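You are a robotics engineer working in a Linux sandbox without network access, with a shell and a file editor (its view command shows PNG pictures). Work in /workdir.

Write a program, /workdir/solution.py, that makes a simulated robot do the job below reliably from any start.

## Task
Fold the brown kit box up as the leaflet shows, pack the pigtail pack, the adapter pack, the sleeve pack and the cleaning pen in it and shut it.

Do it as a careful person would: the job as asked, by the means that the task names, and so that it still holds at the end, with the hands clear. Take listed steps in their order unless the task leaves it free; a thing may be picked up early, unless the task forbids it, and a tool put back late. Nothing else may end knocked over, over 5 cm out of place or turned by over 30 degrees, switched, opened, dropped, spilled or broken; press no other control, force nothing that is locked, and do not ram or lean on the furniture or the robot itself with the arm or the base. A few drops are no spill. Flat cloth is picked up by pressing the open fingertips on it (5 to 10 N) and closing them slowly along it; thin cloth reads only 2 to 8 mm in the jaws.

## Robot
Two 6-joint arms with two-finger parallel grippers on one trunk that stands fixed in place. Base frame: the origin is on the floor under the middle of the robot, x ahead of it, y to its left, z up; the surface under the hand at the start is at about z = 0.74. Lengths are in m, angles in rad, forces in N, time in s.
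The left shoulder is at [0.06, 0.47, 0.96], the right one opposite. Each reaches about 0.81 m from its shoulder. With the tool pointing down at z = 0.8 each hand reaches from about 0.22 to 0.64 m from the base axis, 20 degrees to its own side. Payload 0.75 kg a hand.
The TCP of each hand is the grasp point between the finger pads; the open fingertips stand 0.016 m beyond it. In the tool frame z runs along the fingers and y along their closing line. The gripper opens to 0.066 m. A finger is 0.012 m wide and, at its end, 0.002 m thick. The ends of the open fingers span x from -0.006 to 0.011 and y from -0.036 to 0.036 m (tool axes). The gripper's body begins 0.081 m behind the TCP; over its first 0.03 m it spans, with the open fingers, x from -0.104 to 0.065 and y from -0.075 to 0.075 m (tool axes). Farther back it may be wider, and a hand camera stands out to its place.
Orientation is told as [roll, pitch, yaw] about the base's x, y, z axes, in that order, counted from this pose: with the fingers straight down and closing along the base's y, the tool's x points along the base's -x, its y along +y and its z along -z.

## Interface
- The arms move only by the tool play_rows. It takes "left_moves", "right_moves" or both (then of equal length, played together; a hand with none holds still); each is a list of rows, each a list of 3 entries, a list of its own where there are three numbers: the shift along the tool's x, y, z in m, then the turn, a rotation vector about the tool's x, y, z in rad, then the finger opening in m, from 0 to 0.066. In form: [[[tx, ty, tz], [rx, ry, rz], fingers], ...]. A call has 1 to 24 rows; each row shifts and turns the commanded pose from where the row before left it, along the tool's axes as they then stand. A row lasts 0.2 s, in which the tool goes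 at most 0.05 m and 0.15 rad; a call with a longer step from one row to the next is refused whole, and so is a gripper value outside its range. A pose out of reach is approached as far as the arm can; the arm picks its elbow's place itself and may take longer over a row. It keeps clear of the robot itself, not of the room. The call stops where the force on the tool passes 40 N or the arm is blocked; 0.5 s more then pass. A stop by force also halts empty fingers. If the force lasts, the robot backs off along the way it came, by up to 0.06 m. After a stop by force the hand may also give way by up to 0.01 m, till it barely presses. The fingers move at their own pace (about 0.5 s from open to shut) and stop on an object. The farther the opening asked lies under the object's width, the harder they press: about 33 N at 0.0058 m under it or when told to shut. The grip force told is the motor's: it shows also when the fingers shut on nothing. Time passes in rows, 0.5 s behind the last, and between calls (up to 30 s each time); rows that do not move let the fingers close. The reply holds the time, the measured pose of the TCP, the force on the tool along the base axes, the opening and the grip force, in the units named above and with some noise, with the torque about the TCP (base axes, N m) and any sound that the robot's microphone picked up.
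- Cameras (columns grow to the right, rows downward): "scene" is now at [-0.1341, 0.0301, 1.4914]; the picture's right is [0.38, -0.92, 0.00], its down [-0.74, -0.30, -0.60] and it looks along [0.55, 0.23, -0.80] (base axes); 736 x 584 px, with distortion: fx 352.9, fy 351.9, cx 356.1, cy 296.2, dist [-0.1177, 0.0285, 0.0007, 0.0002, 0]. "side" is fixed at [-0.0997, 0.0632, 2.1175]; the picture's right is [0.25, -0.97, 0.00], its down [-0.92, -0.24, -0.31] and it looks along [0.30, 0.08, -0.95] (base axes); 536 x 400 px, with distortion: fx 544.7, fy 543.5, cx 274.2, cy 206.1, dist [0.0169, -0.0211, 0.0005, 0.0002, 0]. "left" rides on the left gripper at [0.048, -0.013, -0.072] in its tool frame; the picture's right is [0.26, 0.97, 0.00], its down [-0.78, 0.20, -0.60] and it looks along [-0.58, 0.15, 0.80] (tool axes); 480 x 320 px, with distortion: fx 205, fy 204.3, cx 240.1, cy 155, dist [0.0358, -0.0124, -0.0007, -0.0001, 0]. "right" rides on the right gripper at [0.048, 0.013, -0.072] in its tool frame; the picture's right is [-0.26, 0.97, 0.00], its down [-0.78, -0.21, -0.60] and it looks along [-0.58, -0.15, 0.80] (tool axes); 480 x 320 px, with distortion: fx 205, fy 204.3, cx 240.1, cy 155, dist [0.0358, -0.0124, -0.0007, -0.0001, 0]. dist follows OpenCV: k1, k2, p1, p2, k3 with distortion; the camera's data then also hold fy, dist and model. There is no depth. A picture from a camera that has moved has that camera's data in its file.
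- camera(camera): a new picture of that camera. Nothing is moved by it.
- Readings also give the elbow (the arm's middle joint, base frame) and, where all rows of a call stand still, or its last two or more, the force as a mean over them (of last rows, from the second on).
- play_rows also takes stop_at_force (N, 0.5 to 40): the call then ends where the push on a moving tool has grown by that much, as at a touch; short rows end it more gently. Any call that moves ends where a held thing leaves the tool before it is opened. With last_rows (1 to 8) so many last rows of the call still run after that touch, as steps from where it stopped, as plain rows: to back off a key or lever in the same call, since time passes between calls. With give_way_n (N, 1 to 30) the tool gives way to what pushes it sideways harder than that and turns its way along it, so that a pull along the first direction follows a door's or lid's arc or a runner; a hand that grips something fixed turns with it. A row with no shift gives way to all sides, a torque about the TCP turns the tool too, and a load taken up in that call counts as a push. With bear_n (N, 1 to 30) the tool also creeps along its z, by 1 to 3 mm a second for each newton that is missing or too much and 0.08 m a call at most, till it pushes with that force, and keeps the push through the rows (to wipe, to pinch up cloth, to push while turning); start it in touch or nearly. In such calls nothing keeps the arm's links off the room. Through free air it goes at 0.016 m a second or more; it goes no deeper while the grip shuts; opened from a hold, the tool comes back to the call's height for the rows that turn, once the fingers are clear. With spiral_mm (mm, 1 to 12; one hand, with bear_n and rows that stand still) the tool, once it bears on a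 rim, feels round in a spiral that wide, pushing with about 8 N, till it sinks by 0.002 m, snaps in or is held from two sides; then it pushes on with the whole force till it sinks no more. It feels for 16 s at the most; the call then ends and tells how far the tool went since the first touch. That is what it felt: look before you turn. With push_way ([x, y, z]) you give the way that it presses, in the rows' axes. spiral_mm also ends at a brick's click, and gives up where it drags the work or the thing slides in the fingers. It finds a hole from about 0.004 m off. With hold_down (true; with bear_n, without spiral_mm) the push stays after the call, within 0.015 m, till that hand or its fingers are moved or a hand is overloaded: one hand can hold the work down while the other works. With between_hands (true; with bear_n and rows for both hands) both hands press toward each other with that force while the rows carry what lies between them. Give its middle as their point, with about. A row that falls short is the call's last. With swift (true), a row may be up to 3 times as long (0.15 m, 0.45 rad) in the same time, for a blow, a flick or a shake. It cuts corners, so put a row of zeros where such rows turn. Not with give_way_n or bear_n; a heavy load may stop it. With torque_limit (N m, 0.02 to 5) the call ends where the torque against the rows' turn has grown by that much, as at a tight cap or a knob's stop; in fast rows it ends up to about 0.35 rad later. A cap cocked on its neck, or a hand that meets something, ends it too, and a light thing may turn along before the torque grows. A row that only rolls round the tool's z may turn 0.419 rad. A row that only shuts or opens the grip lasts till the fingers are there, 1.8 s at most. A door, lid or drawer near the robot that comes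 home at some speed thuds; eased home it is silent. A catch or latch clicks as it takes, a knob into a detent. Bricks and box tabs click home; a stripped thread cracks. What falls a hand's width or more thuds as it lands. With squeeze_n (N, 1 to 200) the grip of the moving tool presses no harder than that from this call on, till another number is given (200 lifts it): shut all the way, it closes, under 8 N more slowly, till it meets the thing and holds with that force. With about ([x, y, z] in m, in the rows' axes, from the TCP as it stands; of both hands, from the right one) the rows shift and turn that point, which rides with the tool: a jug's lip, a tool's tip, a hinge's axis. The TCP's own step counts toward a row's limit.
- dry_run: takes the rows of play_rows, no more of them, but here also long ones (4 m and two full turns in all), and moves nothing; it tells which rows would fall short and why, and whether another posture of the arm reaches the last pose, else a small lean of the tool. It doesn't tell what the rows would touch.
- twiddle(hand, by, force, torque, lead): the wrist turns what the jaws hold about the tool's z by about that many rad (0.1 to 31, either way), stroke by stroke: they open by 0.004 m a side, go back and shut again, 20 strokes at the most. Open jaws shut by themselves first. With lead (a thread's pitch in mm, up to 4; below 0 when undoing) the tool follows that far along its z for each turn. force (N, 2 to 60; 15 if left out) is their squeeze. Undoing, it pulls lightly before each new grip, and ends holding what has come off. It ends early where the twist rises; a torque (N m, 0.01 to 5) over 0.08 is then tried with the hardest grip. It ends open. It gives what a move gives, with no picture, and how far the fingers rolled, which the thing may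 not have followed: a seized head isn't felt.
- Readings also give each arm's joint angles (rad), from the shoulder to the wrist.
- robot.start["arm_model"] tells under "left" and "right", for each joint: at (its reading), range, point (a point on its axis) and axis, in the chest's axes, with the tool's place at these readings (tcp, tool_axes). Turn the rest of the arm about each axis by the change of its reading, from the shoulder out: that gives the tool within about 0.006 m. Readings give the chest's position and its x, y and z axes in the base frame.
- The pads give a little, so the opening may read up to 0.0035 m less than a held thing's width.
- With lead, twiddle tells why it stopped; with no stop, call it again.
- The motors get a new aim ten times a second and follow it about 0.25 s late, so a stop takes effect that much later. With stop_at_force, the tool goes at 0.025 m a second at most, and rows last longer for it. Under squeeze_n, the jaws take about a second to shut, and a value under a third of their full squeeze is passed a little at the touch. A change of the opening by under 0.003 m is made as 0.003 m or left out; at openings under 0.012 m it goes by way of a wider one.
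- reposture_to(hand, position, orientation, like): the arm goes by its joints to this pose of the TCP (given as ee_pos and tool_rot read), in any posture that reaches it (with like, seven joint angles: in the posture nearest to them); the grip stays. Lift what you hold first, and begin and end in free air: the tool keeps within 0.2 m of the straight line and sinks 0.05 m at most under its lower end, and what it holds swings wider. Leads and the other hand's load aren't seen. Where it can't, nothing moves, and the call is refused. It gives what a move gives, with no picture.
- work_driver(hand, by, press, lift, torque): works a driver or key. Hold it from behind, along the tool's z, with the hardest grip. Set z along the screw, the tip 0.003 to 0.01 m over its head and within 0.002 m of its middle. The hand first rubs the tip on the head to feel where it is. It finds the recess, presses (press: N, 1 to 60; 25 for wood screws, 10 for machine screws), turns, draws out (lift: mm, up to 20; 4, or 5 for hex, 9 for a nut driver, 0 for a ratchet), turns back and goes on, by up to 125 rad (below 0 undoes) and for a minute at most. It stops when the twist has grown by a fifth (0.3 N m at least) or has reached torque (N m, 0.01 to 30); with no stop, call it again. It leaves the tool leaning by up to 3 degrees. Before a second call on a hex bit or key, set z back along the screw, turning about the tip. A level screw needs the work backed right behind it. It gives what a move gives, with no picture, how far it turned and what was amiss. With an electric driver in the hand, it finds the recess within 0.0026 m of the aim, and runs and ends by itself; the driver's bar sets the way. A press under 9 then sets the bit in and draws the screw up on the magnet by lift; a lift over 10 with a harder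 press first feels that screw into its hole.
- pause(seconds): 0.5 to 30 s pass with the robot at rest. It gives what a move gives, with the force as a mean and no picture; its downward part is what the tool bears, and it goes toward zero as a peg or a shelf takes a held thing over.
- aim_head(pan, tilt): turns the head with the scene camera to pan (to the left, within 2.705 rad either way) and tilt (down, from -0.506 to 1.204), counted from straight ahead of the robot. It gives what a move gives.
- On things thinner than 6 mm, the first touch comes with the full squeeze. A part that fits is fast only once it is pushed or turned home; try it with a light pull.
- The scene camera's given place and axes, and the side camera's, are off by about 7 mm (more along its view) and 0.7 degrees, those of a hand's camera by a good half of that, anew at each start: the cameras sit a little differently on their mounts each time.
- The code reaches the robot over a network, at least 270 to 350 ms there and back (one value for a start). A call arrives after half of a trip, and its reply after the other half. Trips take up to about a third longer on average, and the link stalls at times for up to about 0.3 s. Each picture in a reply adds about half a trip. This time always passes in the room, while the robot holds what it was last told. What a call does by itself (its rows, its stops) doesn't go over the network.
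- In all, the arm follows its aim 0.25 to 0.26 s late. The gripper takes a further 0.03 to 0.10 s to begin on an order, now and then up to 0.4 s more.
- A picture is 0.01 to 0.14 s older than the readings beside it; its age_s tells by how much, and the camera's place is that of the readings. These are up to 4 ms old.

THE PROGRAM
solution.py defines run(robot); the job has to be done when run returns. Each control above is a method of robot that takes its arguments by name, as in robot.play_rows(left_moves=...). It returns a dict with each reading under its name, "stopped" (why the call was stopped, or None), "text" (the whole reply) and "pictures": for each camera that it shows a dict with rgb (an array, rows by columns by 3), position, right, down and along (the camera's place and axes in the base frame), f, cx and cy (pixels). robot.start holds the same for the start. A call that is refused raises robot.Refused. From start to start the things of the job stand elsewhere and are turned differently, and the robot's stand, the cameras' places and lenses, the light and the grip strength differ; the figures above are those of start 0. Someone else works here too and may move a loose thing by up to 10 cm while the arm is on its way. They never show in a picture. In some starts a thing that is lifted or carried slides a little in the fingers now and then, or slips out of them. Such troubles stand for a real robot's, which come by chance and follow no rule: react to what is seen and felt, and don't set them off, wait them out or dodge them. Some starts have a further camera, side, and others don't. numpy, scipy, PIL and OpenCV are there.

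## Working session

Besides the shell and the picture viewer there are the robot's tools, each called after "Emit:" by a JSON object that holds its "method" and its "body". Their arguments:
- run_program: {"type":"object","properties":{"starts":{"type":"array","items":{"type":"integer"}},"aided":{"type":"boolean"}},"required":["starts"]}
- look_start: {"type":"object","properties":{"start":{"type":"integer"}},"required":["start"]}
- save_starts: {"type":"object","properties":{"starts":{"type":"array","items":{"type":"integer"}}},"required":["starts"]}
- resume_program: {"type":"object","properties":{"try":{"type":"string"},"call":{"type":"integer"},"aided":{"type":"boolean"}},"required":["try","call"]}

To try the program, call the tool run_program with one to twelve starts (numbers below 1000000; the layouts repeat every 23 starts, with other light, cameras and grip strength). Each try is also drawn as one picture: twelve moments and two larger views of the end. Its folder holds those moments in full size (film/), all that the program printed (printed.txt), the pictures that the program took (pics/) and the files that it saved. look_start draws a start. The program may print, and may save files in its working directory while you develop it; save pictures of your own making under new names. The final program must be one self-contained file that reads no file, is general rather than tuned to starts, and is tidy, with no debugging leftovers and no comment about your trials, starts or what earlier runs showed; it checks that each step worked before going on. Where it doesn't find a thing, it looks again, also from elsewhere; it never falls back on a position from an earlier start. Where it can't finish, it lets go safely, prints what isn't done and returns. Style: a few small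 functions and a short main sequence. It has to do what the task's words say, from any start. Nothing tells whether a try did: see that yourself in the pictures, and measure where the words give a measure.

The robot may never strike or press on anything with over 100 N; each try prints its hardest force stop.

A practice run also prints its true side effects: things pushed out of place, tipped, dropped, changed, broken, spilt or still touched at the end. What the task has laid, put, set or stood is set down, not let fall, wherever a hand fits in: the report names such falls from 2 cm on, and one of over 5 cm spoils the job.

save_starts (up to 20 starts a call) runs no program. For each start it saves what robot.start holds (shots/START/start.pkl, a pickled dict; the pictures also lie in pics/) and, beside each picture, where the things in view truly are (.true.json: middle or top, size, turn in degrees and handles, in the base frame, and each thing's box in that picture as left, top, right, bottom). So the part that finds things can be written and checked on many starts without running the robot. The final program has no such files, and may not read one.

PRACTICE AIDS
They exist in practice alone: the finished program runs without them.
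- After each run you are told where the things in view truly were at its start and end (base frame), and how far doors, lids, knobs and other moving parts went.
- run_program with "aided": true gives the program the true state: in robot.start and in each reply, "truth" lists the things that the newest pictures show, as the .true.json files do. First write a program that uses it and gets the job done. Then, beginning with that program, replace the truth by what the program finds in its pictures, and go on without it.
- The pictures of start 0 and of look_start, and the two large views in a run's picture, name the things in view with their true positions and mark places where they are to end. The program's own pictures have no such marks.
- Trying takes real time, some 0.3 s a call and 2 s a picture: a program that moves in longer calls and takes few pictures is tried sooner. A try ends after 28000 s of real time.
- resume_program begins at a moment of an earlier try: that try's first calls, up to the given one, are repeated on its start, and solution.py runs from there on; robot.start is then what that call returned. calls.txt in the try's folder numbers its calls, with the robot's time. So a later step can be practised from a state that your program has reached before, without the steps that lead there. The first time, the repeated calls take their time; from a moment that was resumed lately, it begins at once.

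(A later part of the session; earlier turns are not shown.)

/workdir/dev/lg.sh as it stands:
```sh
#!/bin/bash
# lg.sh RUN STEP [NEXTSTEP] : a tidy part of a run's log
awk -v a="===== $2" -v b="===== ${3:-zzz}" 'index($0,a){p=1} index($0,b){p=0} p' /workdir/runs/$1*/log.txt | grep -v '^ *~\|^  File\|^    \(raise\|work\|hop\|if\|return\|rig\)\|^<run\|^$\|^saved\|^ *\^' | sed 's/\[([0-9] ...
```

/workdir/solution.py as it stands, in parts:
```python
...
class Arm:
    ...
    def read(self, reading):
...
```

```bash
cd /workdir; ls runs | tail -3; W=150 dev/lg.sh 128_start205 pack | grep -v "^   [a-z][a-z][a-z] \[\|^station" | head -40; cp -r src old/src_128; grep -n "5 \* (sy < 0)" src/60_fold.py | cut -c1-160; grep -n "hands = " src/75_close.py | cut -c1-160
```

```text
127_start349
127_start372
128_start205
===== pack
located [0.344 0.062] 1.0 {}  
items {'cle': array([ 0.386, -0.203, -0.544]), 'ada': array([ 0.496, -0.152, -0.444]), 'pig': array([ 0.723, -0.128,  0.942]), 'sle': array([ 0.243, -
   pressed right 7 0.6 [-2.1 -1.2 11.8]
 780 drawn  [ 299 -190   25] F [11  5  2] w0.0 
located [0.344 0.062] 1.0 {}  
items {'cle': array([ 0.386, -0.203, -0.524]), 'ada': array([ 0.496, -0.152, -0.444]), 'pig': array([ 0.667, -0.122,  0.942]), 'sle': array([ 0.243, -
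   pressed right 7 2.3 [-1.5 -1.   9.9]
 801 drawn  [ 263 -184   23] F [14  6  3] w0.0 
located [0.344 0.062] 1.0 {}  
items {'cle': array([ 0.386, -0.203, -0.524]), 'ada': array([ 0.496, -0.152, -0.444]), 'pig': array([ 0.612, -0.117,  0.962]), 'sle': array([ 0.244, -
 819 at item  [ -1 -32  12] [-1 33  2] F [-17   6   8] w65.8 
 822 gripped  [  0 -24  10] [ 0 25  2] F [-12   4   3] w48.8 
located [0.345 0.062] 1.0 {}  
 830 put  [-12 -30  11] [-60 -30  10] F [ 0 -2  5] w48.0 
located [0.344 0.062] 0.9 {}  
 845 at item  [ -2 -31   4] [-2 31  4] F [1 1 4] w61.8 
 849 gripped  [ -3 -20   2] [-3 20  2] F [-3 -3  4] w40.8 
located [0.345 0.062] 1.0 {}  
 857 put  [-60  53  10] [-19  53  11] F [2 5 3] w40.8 
located [0.345 0.062] 1.0 {}  
 871 at item  [ -1 -17   6] [-1 20  6] F [2 2 2] w37.6 
 875 gripped  [-2 -8  5] [-2 10  5] F [3 3 5] w17.4 
located [0.345 0.062] 1.0 {}  
 882 put  [-4 28 10] [14 28 10] F [ -6 -11   6] w17.2 
located [0.345 0.062] 1.0 {}  
 896 at item  [  1 -26   6] [ 1 28  6] F [2 1 4] w54.2 
 899 gripped  [ -1 -15   5] [-1 18  5] F [3 1 3] w33.2 
located [0.345 0.062] 1.0 {}  
 907 put  [ 27 -31   9] [ 60 -31   9] F [1 1 3] w33.2 
[]
151:        return Mark(spot(rig.box, point, tool(sx * sy * min(a * 2 / 3, 90) + half, 5 * (sy < 0), -90), cos(half) * sy * grip / 2), grip=grip / 1000)
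183:        site = Site(0.36, 0.195, [FRONT_END.on(rig), (rig.left, spot(np.eye(4), (131 * sx, 94 * sy, 15), tool(0, 5 * (sy < 0), -90)), OPEN)])
22:    hands = [at_edge(rig.left, end + " wing", 43, 90 * s, 10 * s), at_edge(rig.left, end + " wing", 45, 90 * s, 22 * s, 12, 8), holder.on(rig)]
```

```bash
cd /workdir; ./mk.py final; wc solution.py; python3 -m pyflakes solution.py 2>&1 | head; awk 'length>160' solution.py | wc -l; awk 'length>140' solution.py | wc -l; grep -n "debug\|snap(\|log(\|__import__\|open(\|pickle" solution.py; cat src/30_view.py src/40_blank.py
```

```text
 1831 12037 89781 solution.py
python3.13: No module named pyflakes
3
26
795:    light, covered = np.log(view.colour.sum(2) + 30), clutter(rig, view) + view.hidden
826:        grey = np.ptp(np.log((colour + 12) / (table + 12)), axis=2) < 0.2
830:        self.shade = np.log((colour + 12) / (table + 12.0)).transpose(2, 0, 1)
1295:        return np.median(np.ptp(np.log(sample(view.colour.sum(2), edge[:, None] + across) + 30), axis=1))


# ---------------------------------------------------------------- pictures

def camera_pose(picture):
    axes = np.transpose([picture["right"], picture["down"], picture["along"]])
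    return frame(turn(turn_of(axes)), picture["position"])


def sample(image, pixels, outside=0.0):
    return map_coordinates(image, [pixels[..., 1], pixels[..., 0]], order=1, cval=outside)


class View:
    """A picture, its camera's pose, how brown each pixel is and where the black robot hides the view."""

    def __init__(self, picture, pose, arm=None):
        self.rgb, self.pose, self.arm = picture["rgb"], pose, arm
        self.q = arm.q if arm else None
        self.focus = np.array([picture["f"], picture["fy"]])
        self.centre = np.array([picture["cx"], picture["cy"]])
        self.dist = np.array(picture["dist"], float)
        self.colour = cv2.GaussianBlur(self.rgb.astype(np.float32), (0, 0), 0.7)
        red, _, blue = self.colour.transpose(2, 0, 1)
        self.brown = (red - blue) / (red + blue + 12)
        self.red = np.ascontiguousarray(red)
        light = self.colour.max(2)
        dark = ((light < np.where(self.near_platform(), 0.72, 0.4) * np.percentile(light, 85)) & (self.brown < 0.2) | (light < 22)).astype(np.uint8)
        dark = cv2.morphologyEx(dark, cv2.MORPH_OPEN, np.ones((5, 5), np.uint8))
        self.hidden = cv2.dilate(dark, np.ones((5, 5), np.uint8)).astype(np.float32)

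    def near_platform(self):
        """The pixels of a head picture in which the robot's grey platform may hide the table."""
        rows, columns = np.indices(self.brown.shape)
        edge = self.project(np.array([(0.25, y, TABLE) for y in np.linspace(0.8, -0.7, 30)]))
        return self.arm is None and rows > np.interp(columns, *edge.T)

    def project(self, points, pose=None):
        pose = self.pose if pose is None else pose
        local = (points - pose[:3, 3]) @ pose[:3, :3]
        flat = local[..., :2] / np.maximum(local[..., 2:], 1e-3)
        r2 = np.minimum((flat ** 2).sum(-1, keepdims=True), 3)
        tangential = 2 * flat * (flat @ self.dist[[3, 2]])[..., None] + r2 * self.dist[[3, 2]]
        return (flat * (1 + self.dist[0] * r2 + self.dist[1] * r2 ** 2) + tangential) * self.focus + self.centre


def peak(response, offsets, least):
    """For each row of responses: whether it has a clear peak, and at which offset."""
    k = np.clip(response.argmax(1), 1, len(offsets) - 2)
    before, top, after = (response[np.arange(len(k)), k + i] for i in (-1, 0, 1))
    finer = np.clip((before - after) / np.minimum(2 * (before - 2 * top + after), -1e-6), -1, 1)
    clear = (top > least) & (np.minimum(before, after) > 0) & (top >= np.maximum(before, after))
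    return clear, offsets[k] + finer * (offsets[1] - offsets[0])


# ---------------------------------------------------------------- the flat blank

# Half of the blank's outline in mm: x across the box, y from the front wall to the lid, from the floor's middle.
OUTLINE = np.array([(0, -201.5), (34, -201.5), (34, -204.3), (68, -204.3), (68, -201.5), (87, -201.5), (89, -147),
                    (133, -147), (143, -127), (143, -88), (144.7, -88), (144.7, 88), (143, 88), (143, 127),
                    (133, 147), (93, 147), (88.5, 150), (98, 154), (108, 162), (118, 175), (130.5, 200),
                    (130.5, 295), (88, 308), (84, 316), (72, 362.5), (0, 362.5)]) / 1000
OUTLINE = np.vstack([OUTLINE, OUTLINE[-2:0:-1] * (-1, 1)])
FINGER_CORNERS = np.array([(0.006, -0.0335, TIP), (0.006, 0.0335, TIP)])


def along_outline(corners, gap=0.004):
    """Points on a polygon's sides, and the sides' outward normals."""
    points, normals = [], []
    for a, b in zip(corners, np.roll(corners, -1, 0)):
        way = unit(b - a)
        for s in np.arange(0.003, np.linalg.norm(b - a) - 0.0025, gap):
            points.append((*(a + s * way), 0))
            normals.append((way[1], -way[0], 0))
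    return np.array(points), np.array(normals)


RIM, RIM_OUT = along_outline(OUTLINE)
CUTS = np.array([(s * 0.093, t * y, CARD, 1, 0, 0) for s in (1, -1) for t in (1, -1) for y in np.arange(0.094, 0.142, 0.004)]
                + [(s * x, -0.0846, CARD, 0, 1, 0) for s in (1, -1) for x in np.arange(0.036, 0.066, 0.0025)])


def cross_lines(view, pose, points, normals):
    """Where edge points show, the unit normals of the edges there, and the pixels in a mm across them."""
    pixels = view.project(points, pose)
    way = unit(view.project(points + np.cross(Z, normals) / 1000, pose) - pixels)
    across = way[:, ::-1] * (1, -1)
    scale = ((view.project(points + normals / 1000, pose) - pixels) * across).sum(1)
    return pixels, across * np.sign(scale)[:, None], np.abs(scale)


def match_rim(view, pose, reach):
    """Points of the blank's rim, where they truly show, and their normals; pose is the camera's over the blank."""
    points = RIM + Z * 0.0025
    pixels, across, _ = cross_lines(view, pose, points, RIM_OUT)
    offsets = np.arange(-reach, reach + 0.1, 0.5)
    line, side = pixels[:, None] + offsets[:, None] * across[:, None], 1.5 * across[:, None]
    step = sample(view.brown, line - side) - sample(view.brown, line + side)
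    step[sample(view.hidden, line - side, 1) + sample(view.hidden, line + side, 1) > 0] = 0
    clear, offset = peak(step, offsets, 0.06)
    return np.c_[points, pixels + offset[:, None] * across, across][clear]


def match_cuts(view, pose, reach):
    """The same for the slits and slots, which show as dark lines."""
    pixels, across, scale = cross_lines(view, pose, CUTS[:, :3], CUTS[:, 3:])
    offsets = np.arange(-reach, reach + 0.1, 0.5)
    line = pixels[:, None] + offsets[:, None] * across[:, None]
    near, far = ((width[:, None] * across)[:, None] for width in (1.2 * scale, 2 * scale + 2))
    middle = sum(sample(view.red, line + k * near) for k in (-1, 0, 1)) / 3
    dip = 1 - middle / (np.minimum(sample(view.red, line - far), sample(view.red, line + far)) + 1)
    dip[sample(view.hidden, line - far, 1) + sample(view.hidden, line + far, 1) > 0] = 0
    clear, offset = peak(dip, offsets, 0.1)
    return np.c_[CUTS[:, :3], pixels + offset[:, None] * across, across][clear]


def misses(view, pose, matches):
    return ((view.project(matches[:, :3], pose) - matches[:, 3:5]) * matches[:, 5:]).sum(1)


def rim_score(view, pose):
    inner, outer = (view.project(RIM[::3] + k * RIM_OUT[::3], pose) for k in (-0.007, 0.007))
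    seen = sample(view.hidden, inner, 1) + sample(view.hidden, outer, 1) == 0
    return (np.clip(sample(view.brown, inner) - sample(view.brown, outer), -0.15, 0.15) * seen).sum()


def fit_camera(view, pose, reaches):
    """The camera's pose over the flat blank, how well each part of it is known, and the number of points that fit."""
    first = pose
    for reach in reaches:
        matches = np.vstack([match_rim(view, pose, reach), match_cuts(view, pose, reach)])
        done = between(first, pose)
        fit = least_squares(lambda x: np.r_[misses(view, pose @ nudge(x), matches), 20 * (x + done)], np.zeros(6),
                            loss="soft_l1" if reach > 5 else "cauchy", f_scale=max(reach / 6, 0.5))
        pose = pose @ nudge(fit.x)
    return pose, fit.jac.T @ fit.jac, int((np.abs(fit.fun[:-6]) < 1).sum())


def finger_corners(views):
    """The pixels of the open fingertips' corners: the fingers are what is dark in all of a hand's pictures."""
    light = np.max([view.rgb.mean(2) for view in views], 0).astype(np.float32)
    light = cv2.resize(light, None, fx=4, fy=4, interpolation=cv2.INTER_CUBIC)
    found = []
    for corner in FINGER_CORNERS:
        origin = (4 * views[0].project(corner, views[0].arm.mount)).astype(int) - 130
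        window = light[origin[1]:origin[1] + 260, origin[0]:origin[0] + 260]
        low, high = np.percentile(window, [2, 60])
        dark = cv2.morphologyEx((window < 0.6 * low + 0.4 * high).astype(np.uint8), cv2.MORPH_OPEN, np.ones((3, 3)))
        pixels = (np.argwhere(dark)[:, ::-1] + origin + 0.5) / 4 - 0.5
        found.append(pixels[np.argmax(pixels @ (-0.6 * np.sign(corner[1]), -0.8))])
    return np.array(found)


def calibrate(rig, head, views):
    """Fit the joints' offsets, the cameras' mounts and the blank's place to pictures of the blank. Tells whether they fit."""
    tips = {arm: finger_corners([v for v in views if v.arm is arm]) for arm in rig.arms}
    first = {arm: next(v for v in views if v.arm is arm) for arm in rig.arms}
    spread = np.r_[[1] * 3, [0.012] * 3, 0.005, 0.005, 0.01, np.tile(np.r_[[0.05] * 6, [0.006] * 3, 0.002, 0.002, 0.005], 2)]

    def unpack(x):
        parts = {arm: (p[:6], arm.mount @ nudge(p[6:])) for arm, p in zip(rig.arms, x[9:].reshape(2, 12))}
        return rig.box @ frame(turn(Z * x[2]), (x[0], x[1], 0)), nudge(x[3:9]), parts

    def cameras(x):
        box, head_error, parts = unpack(x)
        poses = [head.pose @ head_error] + [v.arm.chain(v.q + parts[v.arm][0])[0] @ parts[v.arm][1] for v in views]
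        return [np.linalg.solve(box, pose) for pose in poses]

    def residuals(x):
        parts = unpack(x)[2]
        return np.concatenate([weight @ between(pose, camera) for (pose, weight), camera in zip(fits, cameras(x))]
                              + [2 * (first[a].project(FINGER_CORNERS, parts[a][1]) - tips[a]).ravel() for a in rig.arms]
                              + [x / spread])

    x = np.zeros(len(spread))
    turns = [nudge(np.radians([a, b, c, 0, 0, 0])) for a in np.arange(-9, 9.1, 1.5) for b in np.arange(-9, 9.1, 1.5) for c in range(-8, 9, 4)]
    for attempt in range(3):
        fits, counts = [], []
        for view, pose in zip([head] + views, cameras(x)):
            if attempt == 0 and view.arm:
                pose = max((pose @ t for t in turns), key=lambda p: rim_score(view, p))
            pose, information, count = fit_camera(view, pose, (12, 8, 5, 3, 2) if attempt < 2 else (5, 3, 2))
            play = np.repeat([0.005, 0.0015] if view.arm else [0.0005, 0.0005], 3)
            fits.append((pose, np.linalg.inv(np.linalg.cholesky(np.linalg.inv(information) + np.diag(play ** 2)))))
            counts.append(count)
        fit = least_squares(residuals, x, x_scale=np.minimum(spread, 0.02), loss="cauchy" if attempt else "soft_l1", f_scale=2.5, max_nfev=25)
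        x = fit.x
        debug("calibration", counts, "rms", np.sqrt(np.mean(fit.fun ** 2)).round(2), np.abs(fit.fun).max().round(1))
    debug(x[3:9].round(4), x[9:].reshape(2, 12).round(4))
    if np.std(fit.fun) > 2 or min(np.median([n for n, v in zip(counts[1:], views) if v.arm is arm]) for arm in rig.arms) < 80:
        return False
    rig.box, rig.head_error, parts = unpack(x)
    for arm, (offset, mount) in parts.items():
        arm.offset, arm.mount = offset, mount
    return True
```

```bash
cd /workdir; cat src/45_box.py src/50_survey.py; cat dev/go.py
```

```text
# ---------------------------------------------------------------- the box as it is folded

ENDS = {"near": -1, "far": 1}


def both(half):
    return half + [(-x, y) for x, y in half[::-1]]


def flat_panels():
    """Each panel's parent, a point of its hinge, the bearing in which it lies from there and its corners, in mm."""
    panels = {
        "floor": (None, (0, 0), 0, both([(91.5, -91.5), (91.5, 91.5)])),
        "front wall": ("floor", (0, -91.5), -90, both([(91.5, -144.5), (91.5, -91.5)])),
        "wall top": ("front wall", (0, -144.5), -90, both([(87, -151.4), (88, -144.5)])),
        "inner wall": ("wall top", (0, -151.4), -90, both([(87, -201.5), (87, -151.4)])),
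        "back wall": ("floor", (0, 91.6), 90, both([(91.5, 91.5), (91.5, 144.5)])),
        "lid": ("back wall", (0, 144.5), 90, both([(87.3, 144.5), (87.3, 318.3)])),
        "flap": ("lid", (0, 318.3), 90, both([(84, 318.3), (72, 362.5)]))}
    ear = np.array([(94.5, 88), (143, 88), (143, 127), (133, 147), (94.5, 147)])
    wing = np.array([(87.3, 150), (98, 154), (108, 162), (118, 175), (130.5, 200), (130.5, 295), (87.3, 308)])
    for name, s in ENDS.items():
        corners = np.array([(91.5, -88), (144.7, -88), (144.7, 88), (91.5, 88)])
        panels[name + " side"] = ("floor", (91.5 * s, 0), 90 - 90 * s, corners * (s, 1))
        panels[name + " front ear"] = (name + " side", (118 * s, -88.2), -90, ear * (s, -1))
        panels[name + " back ear"] = (name + " side", (118 * s, 88.2), 90, ear * (s, 1))
        panels[name + " wing"] = ("lid", (87.3 * s, 245), 90 - 90 * s, wing * (s, 1))
    return panels


def slab(corners):
    """A panel's corners on both faces, and pairs of points along its rims, each a small step apart."""
    rim = [(a + s * unit(b - a), a + (s + 1) * unit(b - a)) for a, b in zip(np.array(corners), np.roll(corners, -1, 0))
           for s in np.arange(3, np.linalg.norm(b - a) - 2.5, 4)]
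    return [np.vstack([np.insert(np.array(points, float), 2, z, axis=-1) for z in (0, 3)]) / 1000 for points in (corners, rim)]


PANELS = flat_panels()
SLABS = {name: slab(panel[3]) for name, panel in PANELS.items()}


def panel_poses(box, folds):
    """Where each panel is, given the folds' angles in degrees."""
    poses = {}
    for name, (parent, point, bearing, _) in PANELS.items():
        poses[name] = poses.get(parent, box) @ hinge(heading(bearing - 90), np.r_[point, 1.5] / 1000, np.radians(folds.get(name, 0)))
    return poses


def draw_box(view, box, folds):
    """The pixels that the box covers."""
    mask, poses = np.zeros(view.brown.shape, np.uint8), panel_poses(box, folds)
    for name, (corners, _) in SLABS.items():
        cv2.fillConvexPoly(mask, cv2.convexHull((16 * view.project(place(poses[name], corners))).astype(np.int32)), 1, shift=4)
    return mask.astype(np.float32)


def match_outline(view, box, folds, reach):
    """For each panel, the points of it on the box's outline, where they truly show, and the outline's normals there."""
    mask, poses, offsets, matches = draw_box(view, box, folds), panel_poses(box, folds), np.arange(-reach, reach + 0.1, 0.5), {}
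    seen = view.brown[mask > view.hidden]
    brown = np.minimum(view.brown, np.median(seen) + 0.03 if len(seen) else 0)  # shaded card looks browner still
    for name, (corners, rim) in SLABS.items():
        pixels, ahead = view.project(place(poses[name], rim)).transpose(1, 0, 2)
        across = unit(ahead - pixels)[:, ::-1] * (1, -1)
        hull = view.project(place(poses[name], corners))
        across *= np.sign(((pixels - hull.mean(0)) * across).sum(1, keepdims=True))
        outermost = ((hull - pixels[:, None]) * across[:, None]).sum(2).max(1) < 0.1
        free = outermost & (sample(mask, pixels + 2.5 * across, 1) + sample(mask, pixels + 5 * across, 1) == 0)
        line, side = pixels[:, None] + offsets[:, None] * across[:, None], 1.5 * across[:, None]
        step = sample(brown, line - side) - sample(brown, line + side)
        step[sample(view.hidden, line - side, 1) + sample(view.hidden, line + side, 1) > 0] = 0
        clear, offset = peak(step, offsets, 0.06)
        matches[name] = np.c_[rim[:, 0], pixels + offset[:, None] * across, across][free & clear]
    return matches


def fit_box(views, box, folds, loose, reaches=(10, 6, 3, 2)):
    """Fit the box's place and the loose folds to its outline; also tells how many points of the outline fit."""
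    def unpack(x):
        return box @ frame(turn(Z * x[2]), (x[0], x[1], 0)), {**folds, **{n: folds.get(n, 0) + a for n, a in zip(loose, x[3:])}}

    def residuals(x):
        poses = panel_poses(*unpack(x))
        return np.concatenate([misses(view, np.linalg.solve(poses[name], view.pose), found)
                               for view, match in zip(views, matches) for name, found in match.items() if len(found)] + [x / spread])

    spread, limit = np.r_[0.02, 0.02, 0.1, [10] * len(loose)], np.r_[1, 1, 1, [16] * len(loose)]
    x = np.zeros(len(spread))
    for reach in reaches:
        matches = [match_outline(view, *unpack(x), reach) for view in views]
        fit = least_squares(residuals, x, bounds=(-limit, limit), x_scale=spread, loss="soft_l1" if reach > 5 else "cauchy", f_scale=max(reach / 6, 0.5))
        x = fit.x
    return *unpack(x), int((np.abs(fit.fun[:-len(x)]) < 1).sum())


def table_grid(cell):
    """Points on the table, x down the rows and y along the columns."""
    x, y = np.meshgrid(np.arange(-0.1, 0.8, cell), np.arange(-0.6, 0.8, cell), indexing="ij")
    return np.stack([x, y, np.full_like(x, TABLE)], -1)


def card_map(view):
    """From 0.5 where a pixel is as brown as card to -0.5 where it is like the table, and 0 where it is hidden."""
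    pixels = view.project(table_grid(0.01))
    table = np.median(sample(view.brown, pixels)[sample(view.hidden, pixels, 1) == 0])
    return (np.clip((view.brown - table) / 0.12, 0, 1) - 0.5) * (1 - view.hidden)


def search_box(view, box, folds, turns):
    """Search the whole table for a brown patch of the shape that the box has near a pose, turned by one of some angles."""
    cell, size, eye = 0.004, 105, view.pose[:3, 3]
    grid = table_grid(cell)
    brown, found = sample(card_map(view), view.project(grid)).astype(np.float32), []
    for angle in np.radians(turns):
        turned, shape = box @ frame(turn(Z * angle)), np.zeros((2 * size + 1,) * 2, np.float32)
        for name, pose in panel_poses(turned, folds).items():
            corners = place(pose, SLABS[name][0]) - eye
            cells = (eye + corners * (TABLE - eye[2]) / corners[:, 2:] - box[:3, 3]) / cell + size
            cv2.fillConvexPoly(shape, cv2.convexHull(cells[:, 1::-1].round().astype(np.int32)), 1)
        score = cv2.filter2D(brown, -1, 2 * shape - cv2.dilate(shape, np.ones((9, 9))), borderType=cv2.BORDER_CONSTANT)
        found.append((score.max(), frame(turned[:3, :3], grid[np.unravel_index(score.argmax(), score.shape)])))
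    return max(found, key=lambda guess: guess[0])[1]


def locate(rig, *guesses, turns=range(-24, 25, 3)):
    """Look where the box is and, from guesses at them, how some folds stand. Tells how far it is from where it was thought to be."""
    view, before, fits = rig.look(), rig.box, []
    for guess in guesses or [{}]:
        folds = {**rig.folds, **guess}
        fits += [fit_box([view], start, folds, list(guess)) for start in (before, search_box(view, before, folds, turns))]
    brown = card_map(view)
    box, folds, count = max(fits, key=lambda fit: fit[2] + (brown * draw_box(view, *fit[:2])).sum() / 2)
    debug("located", box[:2, 3].round(3), np.degrees(yaw_of(box)).round(1), {n: round(folds[n]) for g in guesses for n in g}, [(fit[2], int((brown * draw_box(view, *fit[:2])).sum() / 2)) for fit in fits[::2]], truth_box(rig))
    require(count >= 40, "the box is not in sight")
    rig.box, rig.folds = box, folds
    return np.linalg.norm(box[:3, 3] - before[:3, 3])


# ---------------------------------------------------------------- survey

def parked(arm):
    side = 1 if arm.name == "left" else -1
    return frame(tool(-30 * side), (0.26, 0.36 * side, 1.08))


def park(rig):
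    for arm in rig.arms:
        arm.grip = OPEN
    rig.move({arm: [parked(arm)] for arm in rig.arms})


def survey_poses(arm, box):
    """Tool poses from which a hand sees much of the blank."""
    x = np.clip(box[0, 3], 0.33, 0.38)
    if arm.name == "left":
        y = np.clip(box[1, 3], 0.1, 0.22)
        spots = [(-0.06, 0.1, 0.93, 0, 10, 180), (-0.07, -0.04, 0.87, 0, 0, 0), (0, 0.04, 0.85, -80, 0, 0),
                 (0.01, -0.02, 0.85, -100, 15, 180), (0, -0.03, 0.88, 20, 25, -90), (0.02, -0.06, 0.86, 75, 20, -60)]
    else:
        y = np.clip(box[1, 3], 0.0, 0.14)
        spots = [(-0.06, -0.12, 0.93, 20, 10, 120), (-0.07, -0.09, 0.87, 0, 15, 70), (0, -0.2, 0.86, 80, 5, 90),
                 (0, -0.14, 0.83, 100, 25, 70), (0.01, -0.1, 0.87, 40, 25, 110), (0.01, -0.08, 0.86, -60, 30, 65)]
    return [frame(tool(*spot[3:]), (x + spot[0], y + spot[1], spot[2])) for spot in spots]


def find_blank(rig):
    """Look for the blank, the leaflet and the table's edges, if need be with the head turned elsewhere."""
    for pan, tilt in ((0.1, 0.95), (0.35, 0.85), (-0.15, 1.05)):
        rig.note(rig.robot.aim_head(pan=pan, tilt=tilt))
        with suppress(Failed):
            locate(rig, turns=range(-70, 71, 2))
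            view = rig.look()
            rig.leaflet = find_leaflet(view)
            rig.edges = find_edges(rig, view)
            return view
    raise Failed("the blank or the leaflet was not found")


def survey(rig):
    """Find the blank and calibrate both arms on it; it has to lie still meanwhile."""
    park(rig)
    for _ in range(3):
        head, views = find_blank(rig), []
        for arm in rig.arms:
            for pose in survey_poses(arm, rig.box):
                rig.go(arm, pose, wait=1)
                views.append(rig.look(arm))
                arm.learn()
            rig.go(arm, frame(tool(), parked(arm)[:3, 3] * (1, 0.7, 0.95)), parked(arm))
        keep("survey", (head, views, rig.box, rig.arms))
        if locate(rig) < 0.003 and calibrate(rig, head, views):
            return find_blank(rig)
    raise Failed("the arms could not be calibrated")
KEYS = 'survey clear_table place far_side near_side fold_ears crease lock_front pack fold_flap far_wing near_wing lift_lid shut'.split()
def run(robot):
    import traceback
    rig = load_rig(robot, BLOB) if 'BLOB' in globals() else Rig(robot)
    try:
        for key, name in list(zip(KEYS, STEPS))[KEYS.index(FIRST):KEYS.index(FINAL) + 1]:
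            debug('=====', key); save_rig(rig, key)
            if not attempt(rig, name): return print('NOT DONE', key)
        save_rig(rig, 'end'); print('done')
    except Exception:
        debug(traceback.format_exc()); print(traceback.format_exc()[-600:])
```

```bash
cd /workdir; cat > dev/lint.py <<'E'
import ast,re
s=open('/workdir/solution.py').read(); t=ast.parse(s)
loads={n.id for n in ast.walk(t) if isinstance(n,ast.Name) and isinstance(n.ctx,ast.Load)}|{n.attr for n in ast.walk(t) if isinstance(n,ast.Attribute) and isinstance(n.ctx,ast.Load)}
for n in ast.walk(t):
    if isinstance(n,(ast.FunctionDef,ast.ClassDef)) and n.name not in loads and not n.name.startswith('__'): print('unused def',n.name)
    if isinstance(n,ast.Attribute) and isinstance(n.ctx,ast.Store) and n.attr not in loads: print('unused attr',n.attr,n.lineno)
    if isinstance(n,(ast.Import,ast.ImportFrom)):
        for a in n.names:
            if (a.asname or a.name) not in loads: print('unused import',a.name)
    if isinstance(n,ast.FunctionDef):
        l={m.id for m in ast.walk(n) if isinstance(m,ast.Name) and isinstance(m.ctx,ast.Load)}
        st={m.id for m in ast.walk(n) if isinstance(m,ast.Name) and isinstance(m.ctx,ast.Store)}|{a.arg for a in n.args.args}
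        if st-l-{'_','self'}: print('unused local',n.name,st-l-{'_','self'})
        if n.end_lineno-n.lineno>26: print('long',n.name,n.end_lineno-n.lineno)
for n in t.body:
    if isinstance(n,ast.Assign):
        for m in ast.walk(n.targets[0]):
            if isinstance(m,ast.Name) and m.id not in loads: print('unused global',m.id)
import builtins
defs={n.id for n in ast.walk(t) if isinstance(n,ast.Name) and isinstance(n.ctx,ast.Store)}|{n.name for n in ast.walk(t) if isinstance(n,(ast.FunctionDef,ast.ClassDef,ast.ExceptHandler))}|{n.arg for n in ast.walk(t) if isinstance(n,ast.arg)}|{a.asname or a.name for n in ast.walk(t) if isinstance(n,(ast.Import,ast.ImportFrom)) for a in n.names}|set(dir(builtins))
print('undefined',{n.id for n in ast.walk(t) if isinstance(n,ast.Name)}-defs)
for k,l in enumerate(s.split('\n'),1):
    if len(l)>150: print(k,len(l),l[:70])
E
python3 dev/lint.py; grep -n "^ *return$" -B3 solution.py | cut -c1-140; sed -n 1,3p solution.py; cat src/05_debug.py | cut -c1-200
```

```text
long calibrate 39
long swing_lid 28
unused def run
undefined set()
650 153         fit = least_squares(residuals, x, bounds=(-limit, limit), x_sc
833 154                  np.minimum(green - blue - 1.2 * (red - green), 3 * (r
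877 156             fits = sorted((self.fit(name, self.grid[x, y, :2]) for x, 
905 153     """For tool poses, how far the arm is from the end of its reach an
911 162     return np.min([reach, 0.065 - give(arm, poses, push), platform.min
1166 151     work(rig, arm, [mark(width * cos(angle) + shift, width * sin(angle
1508 159     for arm, target, spin, lean, tilt, along, gap in product(rig.arms,
1516 169             cost = abs(between(item, target)[2]) / 1000 - min(margin, 
1746 162     rig.go(right, spot(rig.box, (25, -160, 150), tool(0, 25, 90)), fra
1778 151     rig.go(left, frame(position=0.09 * rig.box[:3, 1]) @ left.goal, sp
1176-        base = crease_frame(rig.box, name, along)
1177-        hop(rig, arm, finger(base, attitude, width + clear, 12, lean).pose, 0.056)
1178-        if stroke(rig, arm, base, attitude, lean, width, angle, force, push):
1179:            return
--
1339-        rig.go(rig.right, finger(crease_frame(rig.box, "wall top"), tool(90), 80, 25, 52))
1340-        locate(rig, {"wall top": 10}, {"wall top": 35})
1341-        if rig.folds["wall top"] > 7:
1342:            return
--
1422-        hop(rig, rig.left, on_inner_wall(0, 58, 0, 20).pose, 0.058, 100)
1423-        if rig.move({rig.left: [on_inner_wall(b, 58) for b in (0, 15, 30, 45)] + [on_inner_wall(64, 44)]}, 0.006):
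1424-            rig.folds.update({"wall top": 40, "inner wall": 60})
1425:            return
--
1763-            work(rig, right, [straddle(rig, *stage)], 4, wait=1)
1764-        held_up = 1000 * (right.pose - right.goal)[2, 3] + right.force[2]
1765-        if held_up < 10:
1766:            return
import re
from contextlib import suppress
from functools import partial
import pickle, os, time
import numpy as np
np.set_printoptions(suppress=True, linewidth=220, precision=4)
AIDED = [False]; TRUTH = {}
def debug(*a):
    with open('log.txt', 'a') as f: print(*a, file=f)
def plain(o):
    if isinstance(o, (list, tuple)): return [plain(i) for i in o]
    if isinstance(o, dict): return {k: plain(v) for k, v in o.items()}
    if type(o).__name__ == 'View': return dict(view=1, rgb=o.rgb, pose=o.pose, arm=o.arm.name if o.arm else None, q=o.q, f=o.focus[0], fy=o.focus[1], cx=o.centre[0], cy=o.centre[1], dist=o.dist)
    if type(o).__name__ == 'Arm': return dict(o.__dict__)
    return o
def keep(name, o): pickle.dump(plain(o), open(name + '.pkl', 'wb'))
SHORT = {'left side':'Ls','right side':'Rs','left front ear':'LFe','right front ear':'RFe','left back ear':'LBe','right back ear':'RBe','front wall':'FW','wall top':'WT','inner wall':'IW','back wall':
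LAST = {}
def truth_line(truth):
    """the box and the folds that changed since they were last told"""
    out = []
    for t in truth or []:
        n = t['name'].replace('brown kit box', '').strip()
        if n == '': out.insert(0, '[%.3f %.3f %d%s]' % (*t['centre'][:2], t['yaw'], ' tilt %d' % t['tilt'] if t['tilt'] else ''))
        elif n in SHORT and abs(t['now'] - LAST.get(n, 0)) > 2.5: out.append('%s=%.0f' % (SHORT[n], t['now'])); LAST[n] = t['now']
    return ' '.join(out)
def truth_box(rig): return truth_line(rig.seen.get('truth'))
def tips(arm, base): return [(place(np.linalg.inv(base) @ arm.pose, (0, s * arm.width / 2, TIP)) * 1000).round().astype(int) for s in ((-1, 1) if arm.width > .003 else (0,))]
def snap(rig, tag, arm, base=None, cams=('scene',)):
    T = {}
    if rig.robot.start.get('truth'):
        for c in cams + (arm.name,):
            r = rig.robot.camera(camera=c); rig.heard += r['text']
            if 'heard' in r['text']: debug('   camera', r['text'][-60:])
            for t in r.get('truth') or []: T[t['name']] = t
    base = rig.box if base is None else base
    debug('%4.0f' % rig.reply['time_s'], tag, truth_line(list(T.values())), *tips(arm, base), 'F', (base[:3, :3].T @ arm.force).round().astype(int), 'w%.1f' % (arm.width * 1000), (rig.reply['stopped']
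def things(rig):
    inv = np.linalg.inv(rig.box)
    debug([(t['name'][:3], (1000 * place(inv, t['centre'])).round().tolist(), t['yaw'], t['tilt']) for t in rig.robot.camera(camera='scene').get('truth') or [] if 'box' not in t['name']])
def save_rig(rig, name='rig'):
    pickle.dump(dict(arms=[dict(a.__dict__) for a in rig.arms], rest={k: v for k, v in rig.__dict__.items() if k not in ('robot', 'arms', 'left', 'right', 'seen', 'site', 'holder')}), open(name + '.pk
    debug('saved', name, 'at time', getattr(rig, 'reply', {}).get('time_s'))
def load_rig(robot, blob):
    import base64, zlib
    d = min((pickle.loads(zlib.decompress(base64.b64decode(b))) for b in blob.split(',')), key=lambda d: sum(np.abs(np.array(robot.start[a['name'] + '_joint angles'])[JOINTS] - a['q']).sum() for a in 
    rig = Rig.__new__(Rig); rig.robot = robot; rig.site = rig.holder = None; rig.__dict__.update(d['rest']); rig.folds = {'back wall': 0, 'lid': 0, **rig.folds}
    rig.arms = [Arm.__new__(Arm) for _ in range(2)]
    for a, s in zip(rig.arms, d['arms']): a.kept_off = 0; a.lead = np.zeros(6); a.bias = np.zeros(6); a.__dict__.update(s)
    rig.left, rig.right = rig.arms
    return rig
def log(rig, rows, options):
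    if rig.reply['stopped'] or 'reach' in rig.reply['text']: debug('   STOP', rig.reply['time_s'], rig.reply['stopped'], *[l for l in rig.reply['text'].split('\n') if 'reach' in l])
    with open('moves.pkl', 'ab') as f:
        pickle.dump(dict(box=rig.box, t=rig.reply['time_s'], stopped=rig.reply['stopped'], text=rig.reply['text'], options=options, n={k: len(v) for k, v in rows.items()}, arms={a.name: dict(q=a.q, bi
def log_look(rig, reply, view):
    rig.seen = reply
    with open('looks.pkl', 'ab') as f:
        pickle.dump(dict(t=getattr(rig, 'reply', {}).get('time_s'), key=int(view.rgb.sum()), box=rig.box, folds=dict(rig.folds), truth=reply.get('truth'), arm=view.arm.name if view.arm else None, pose
```

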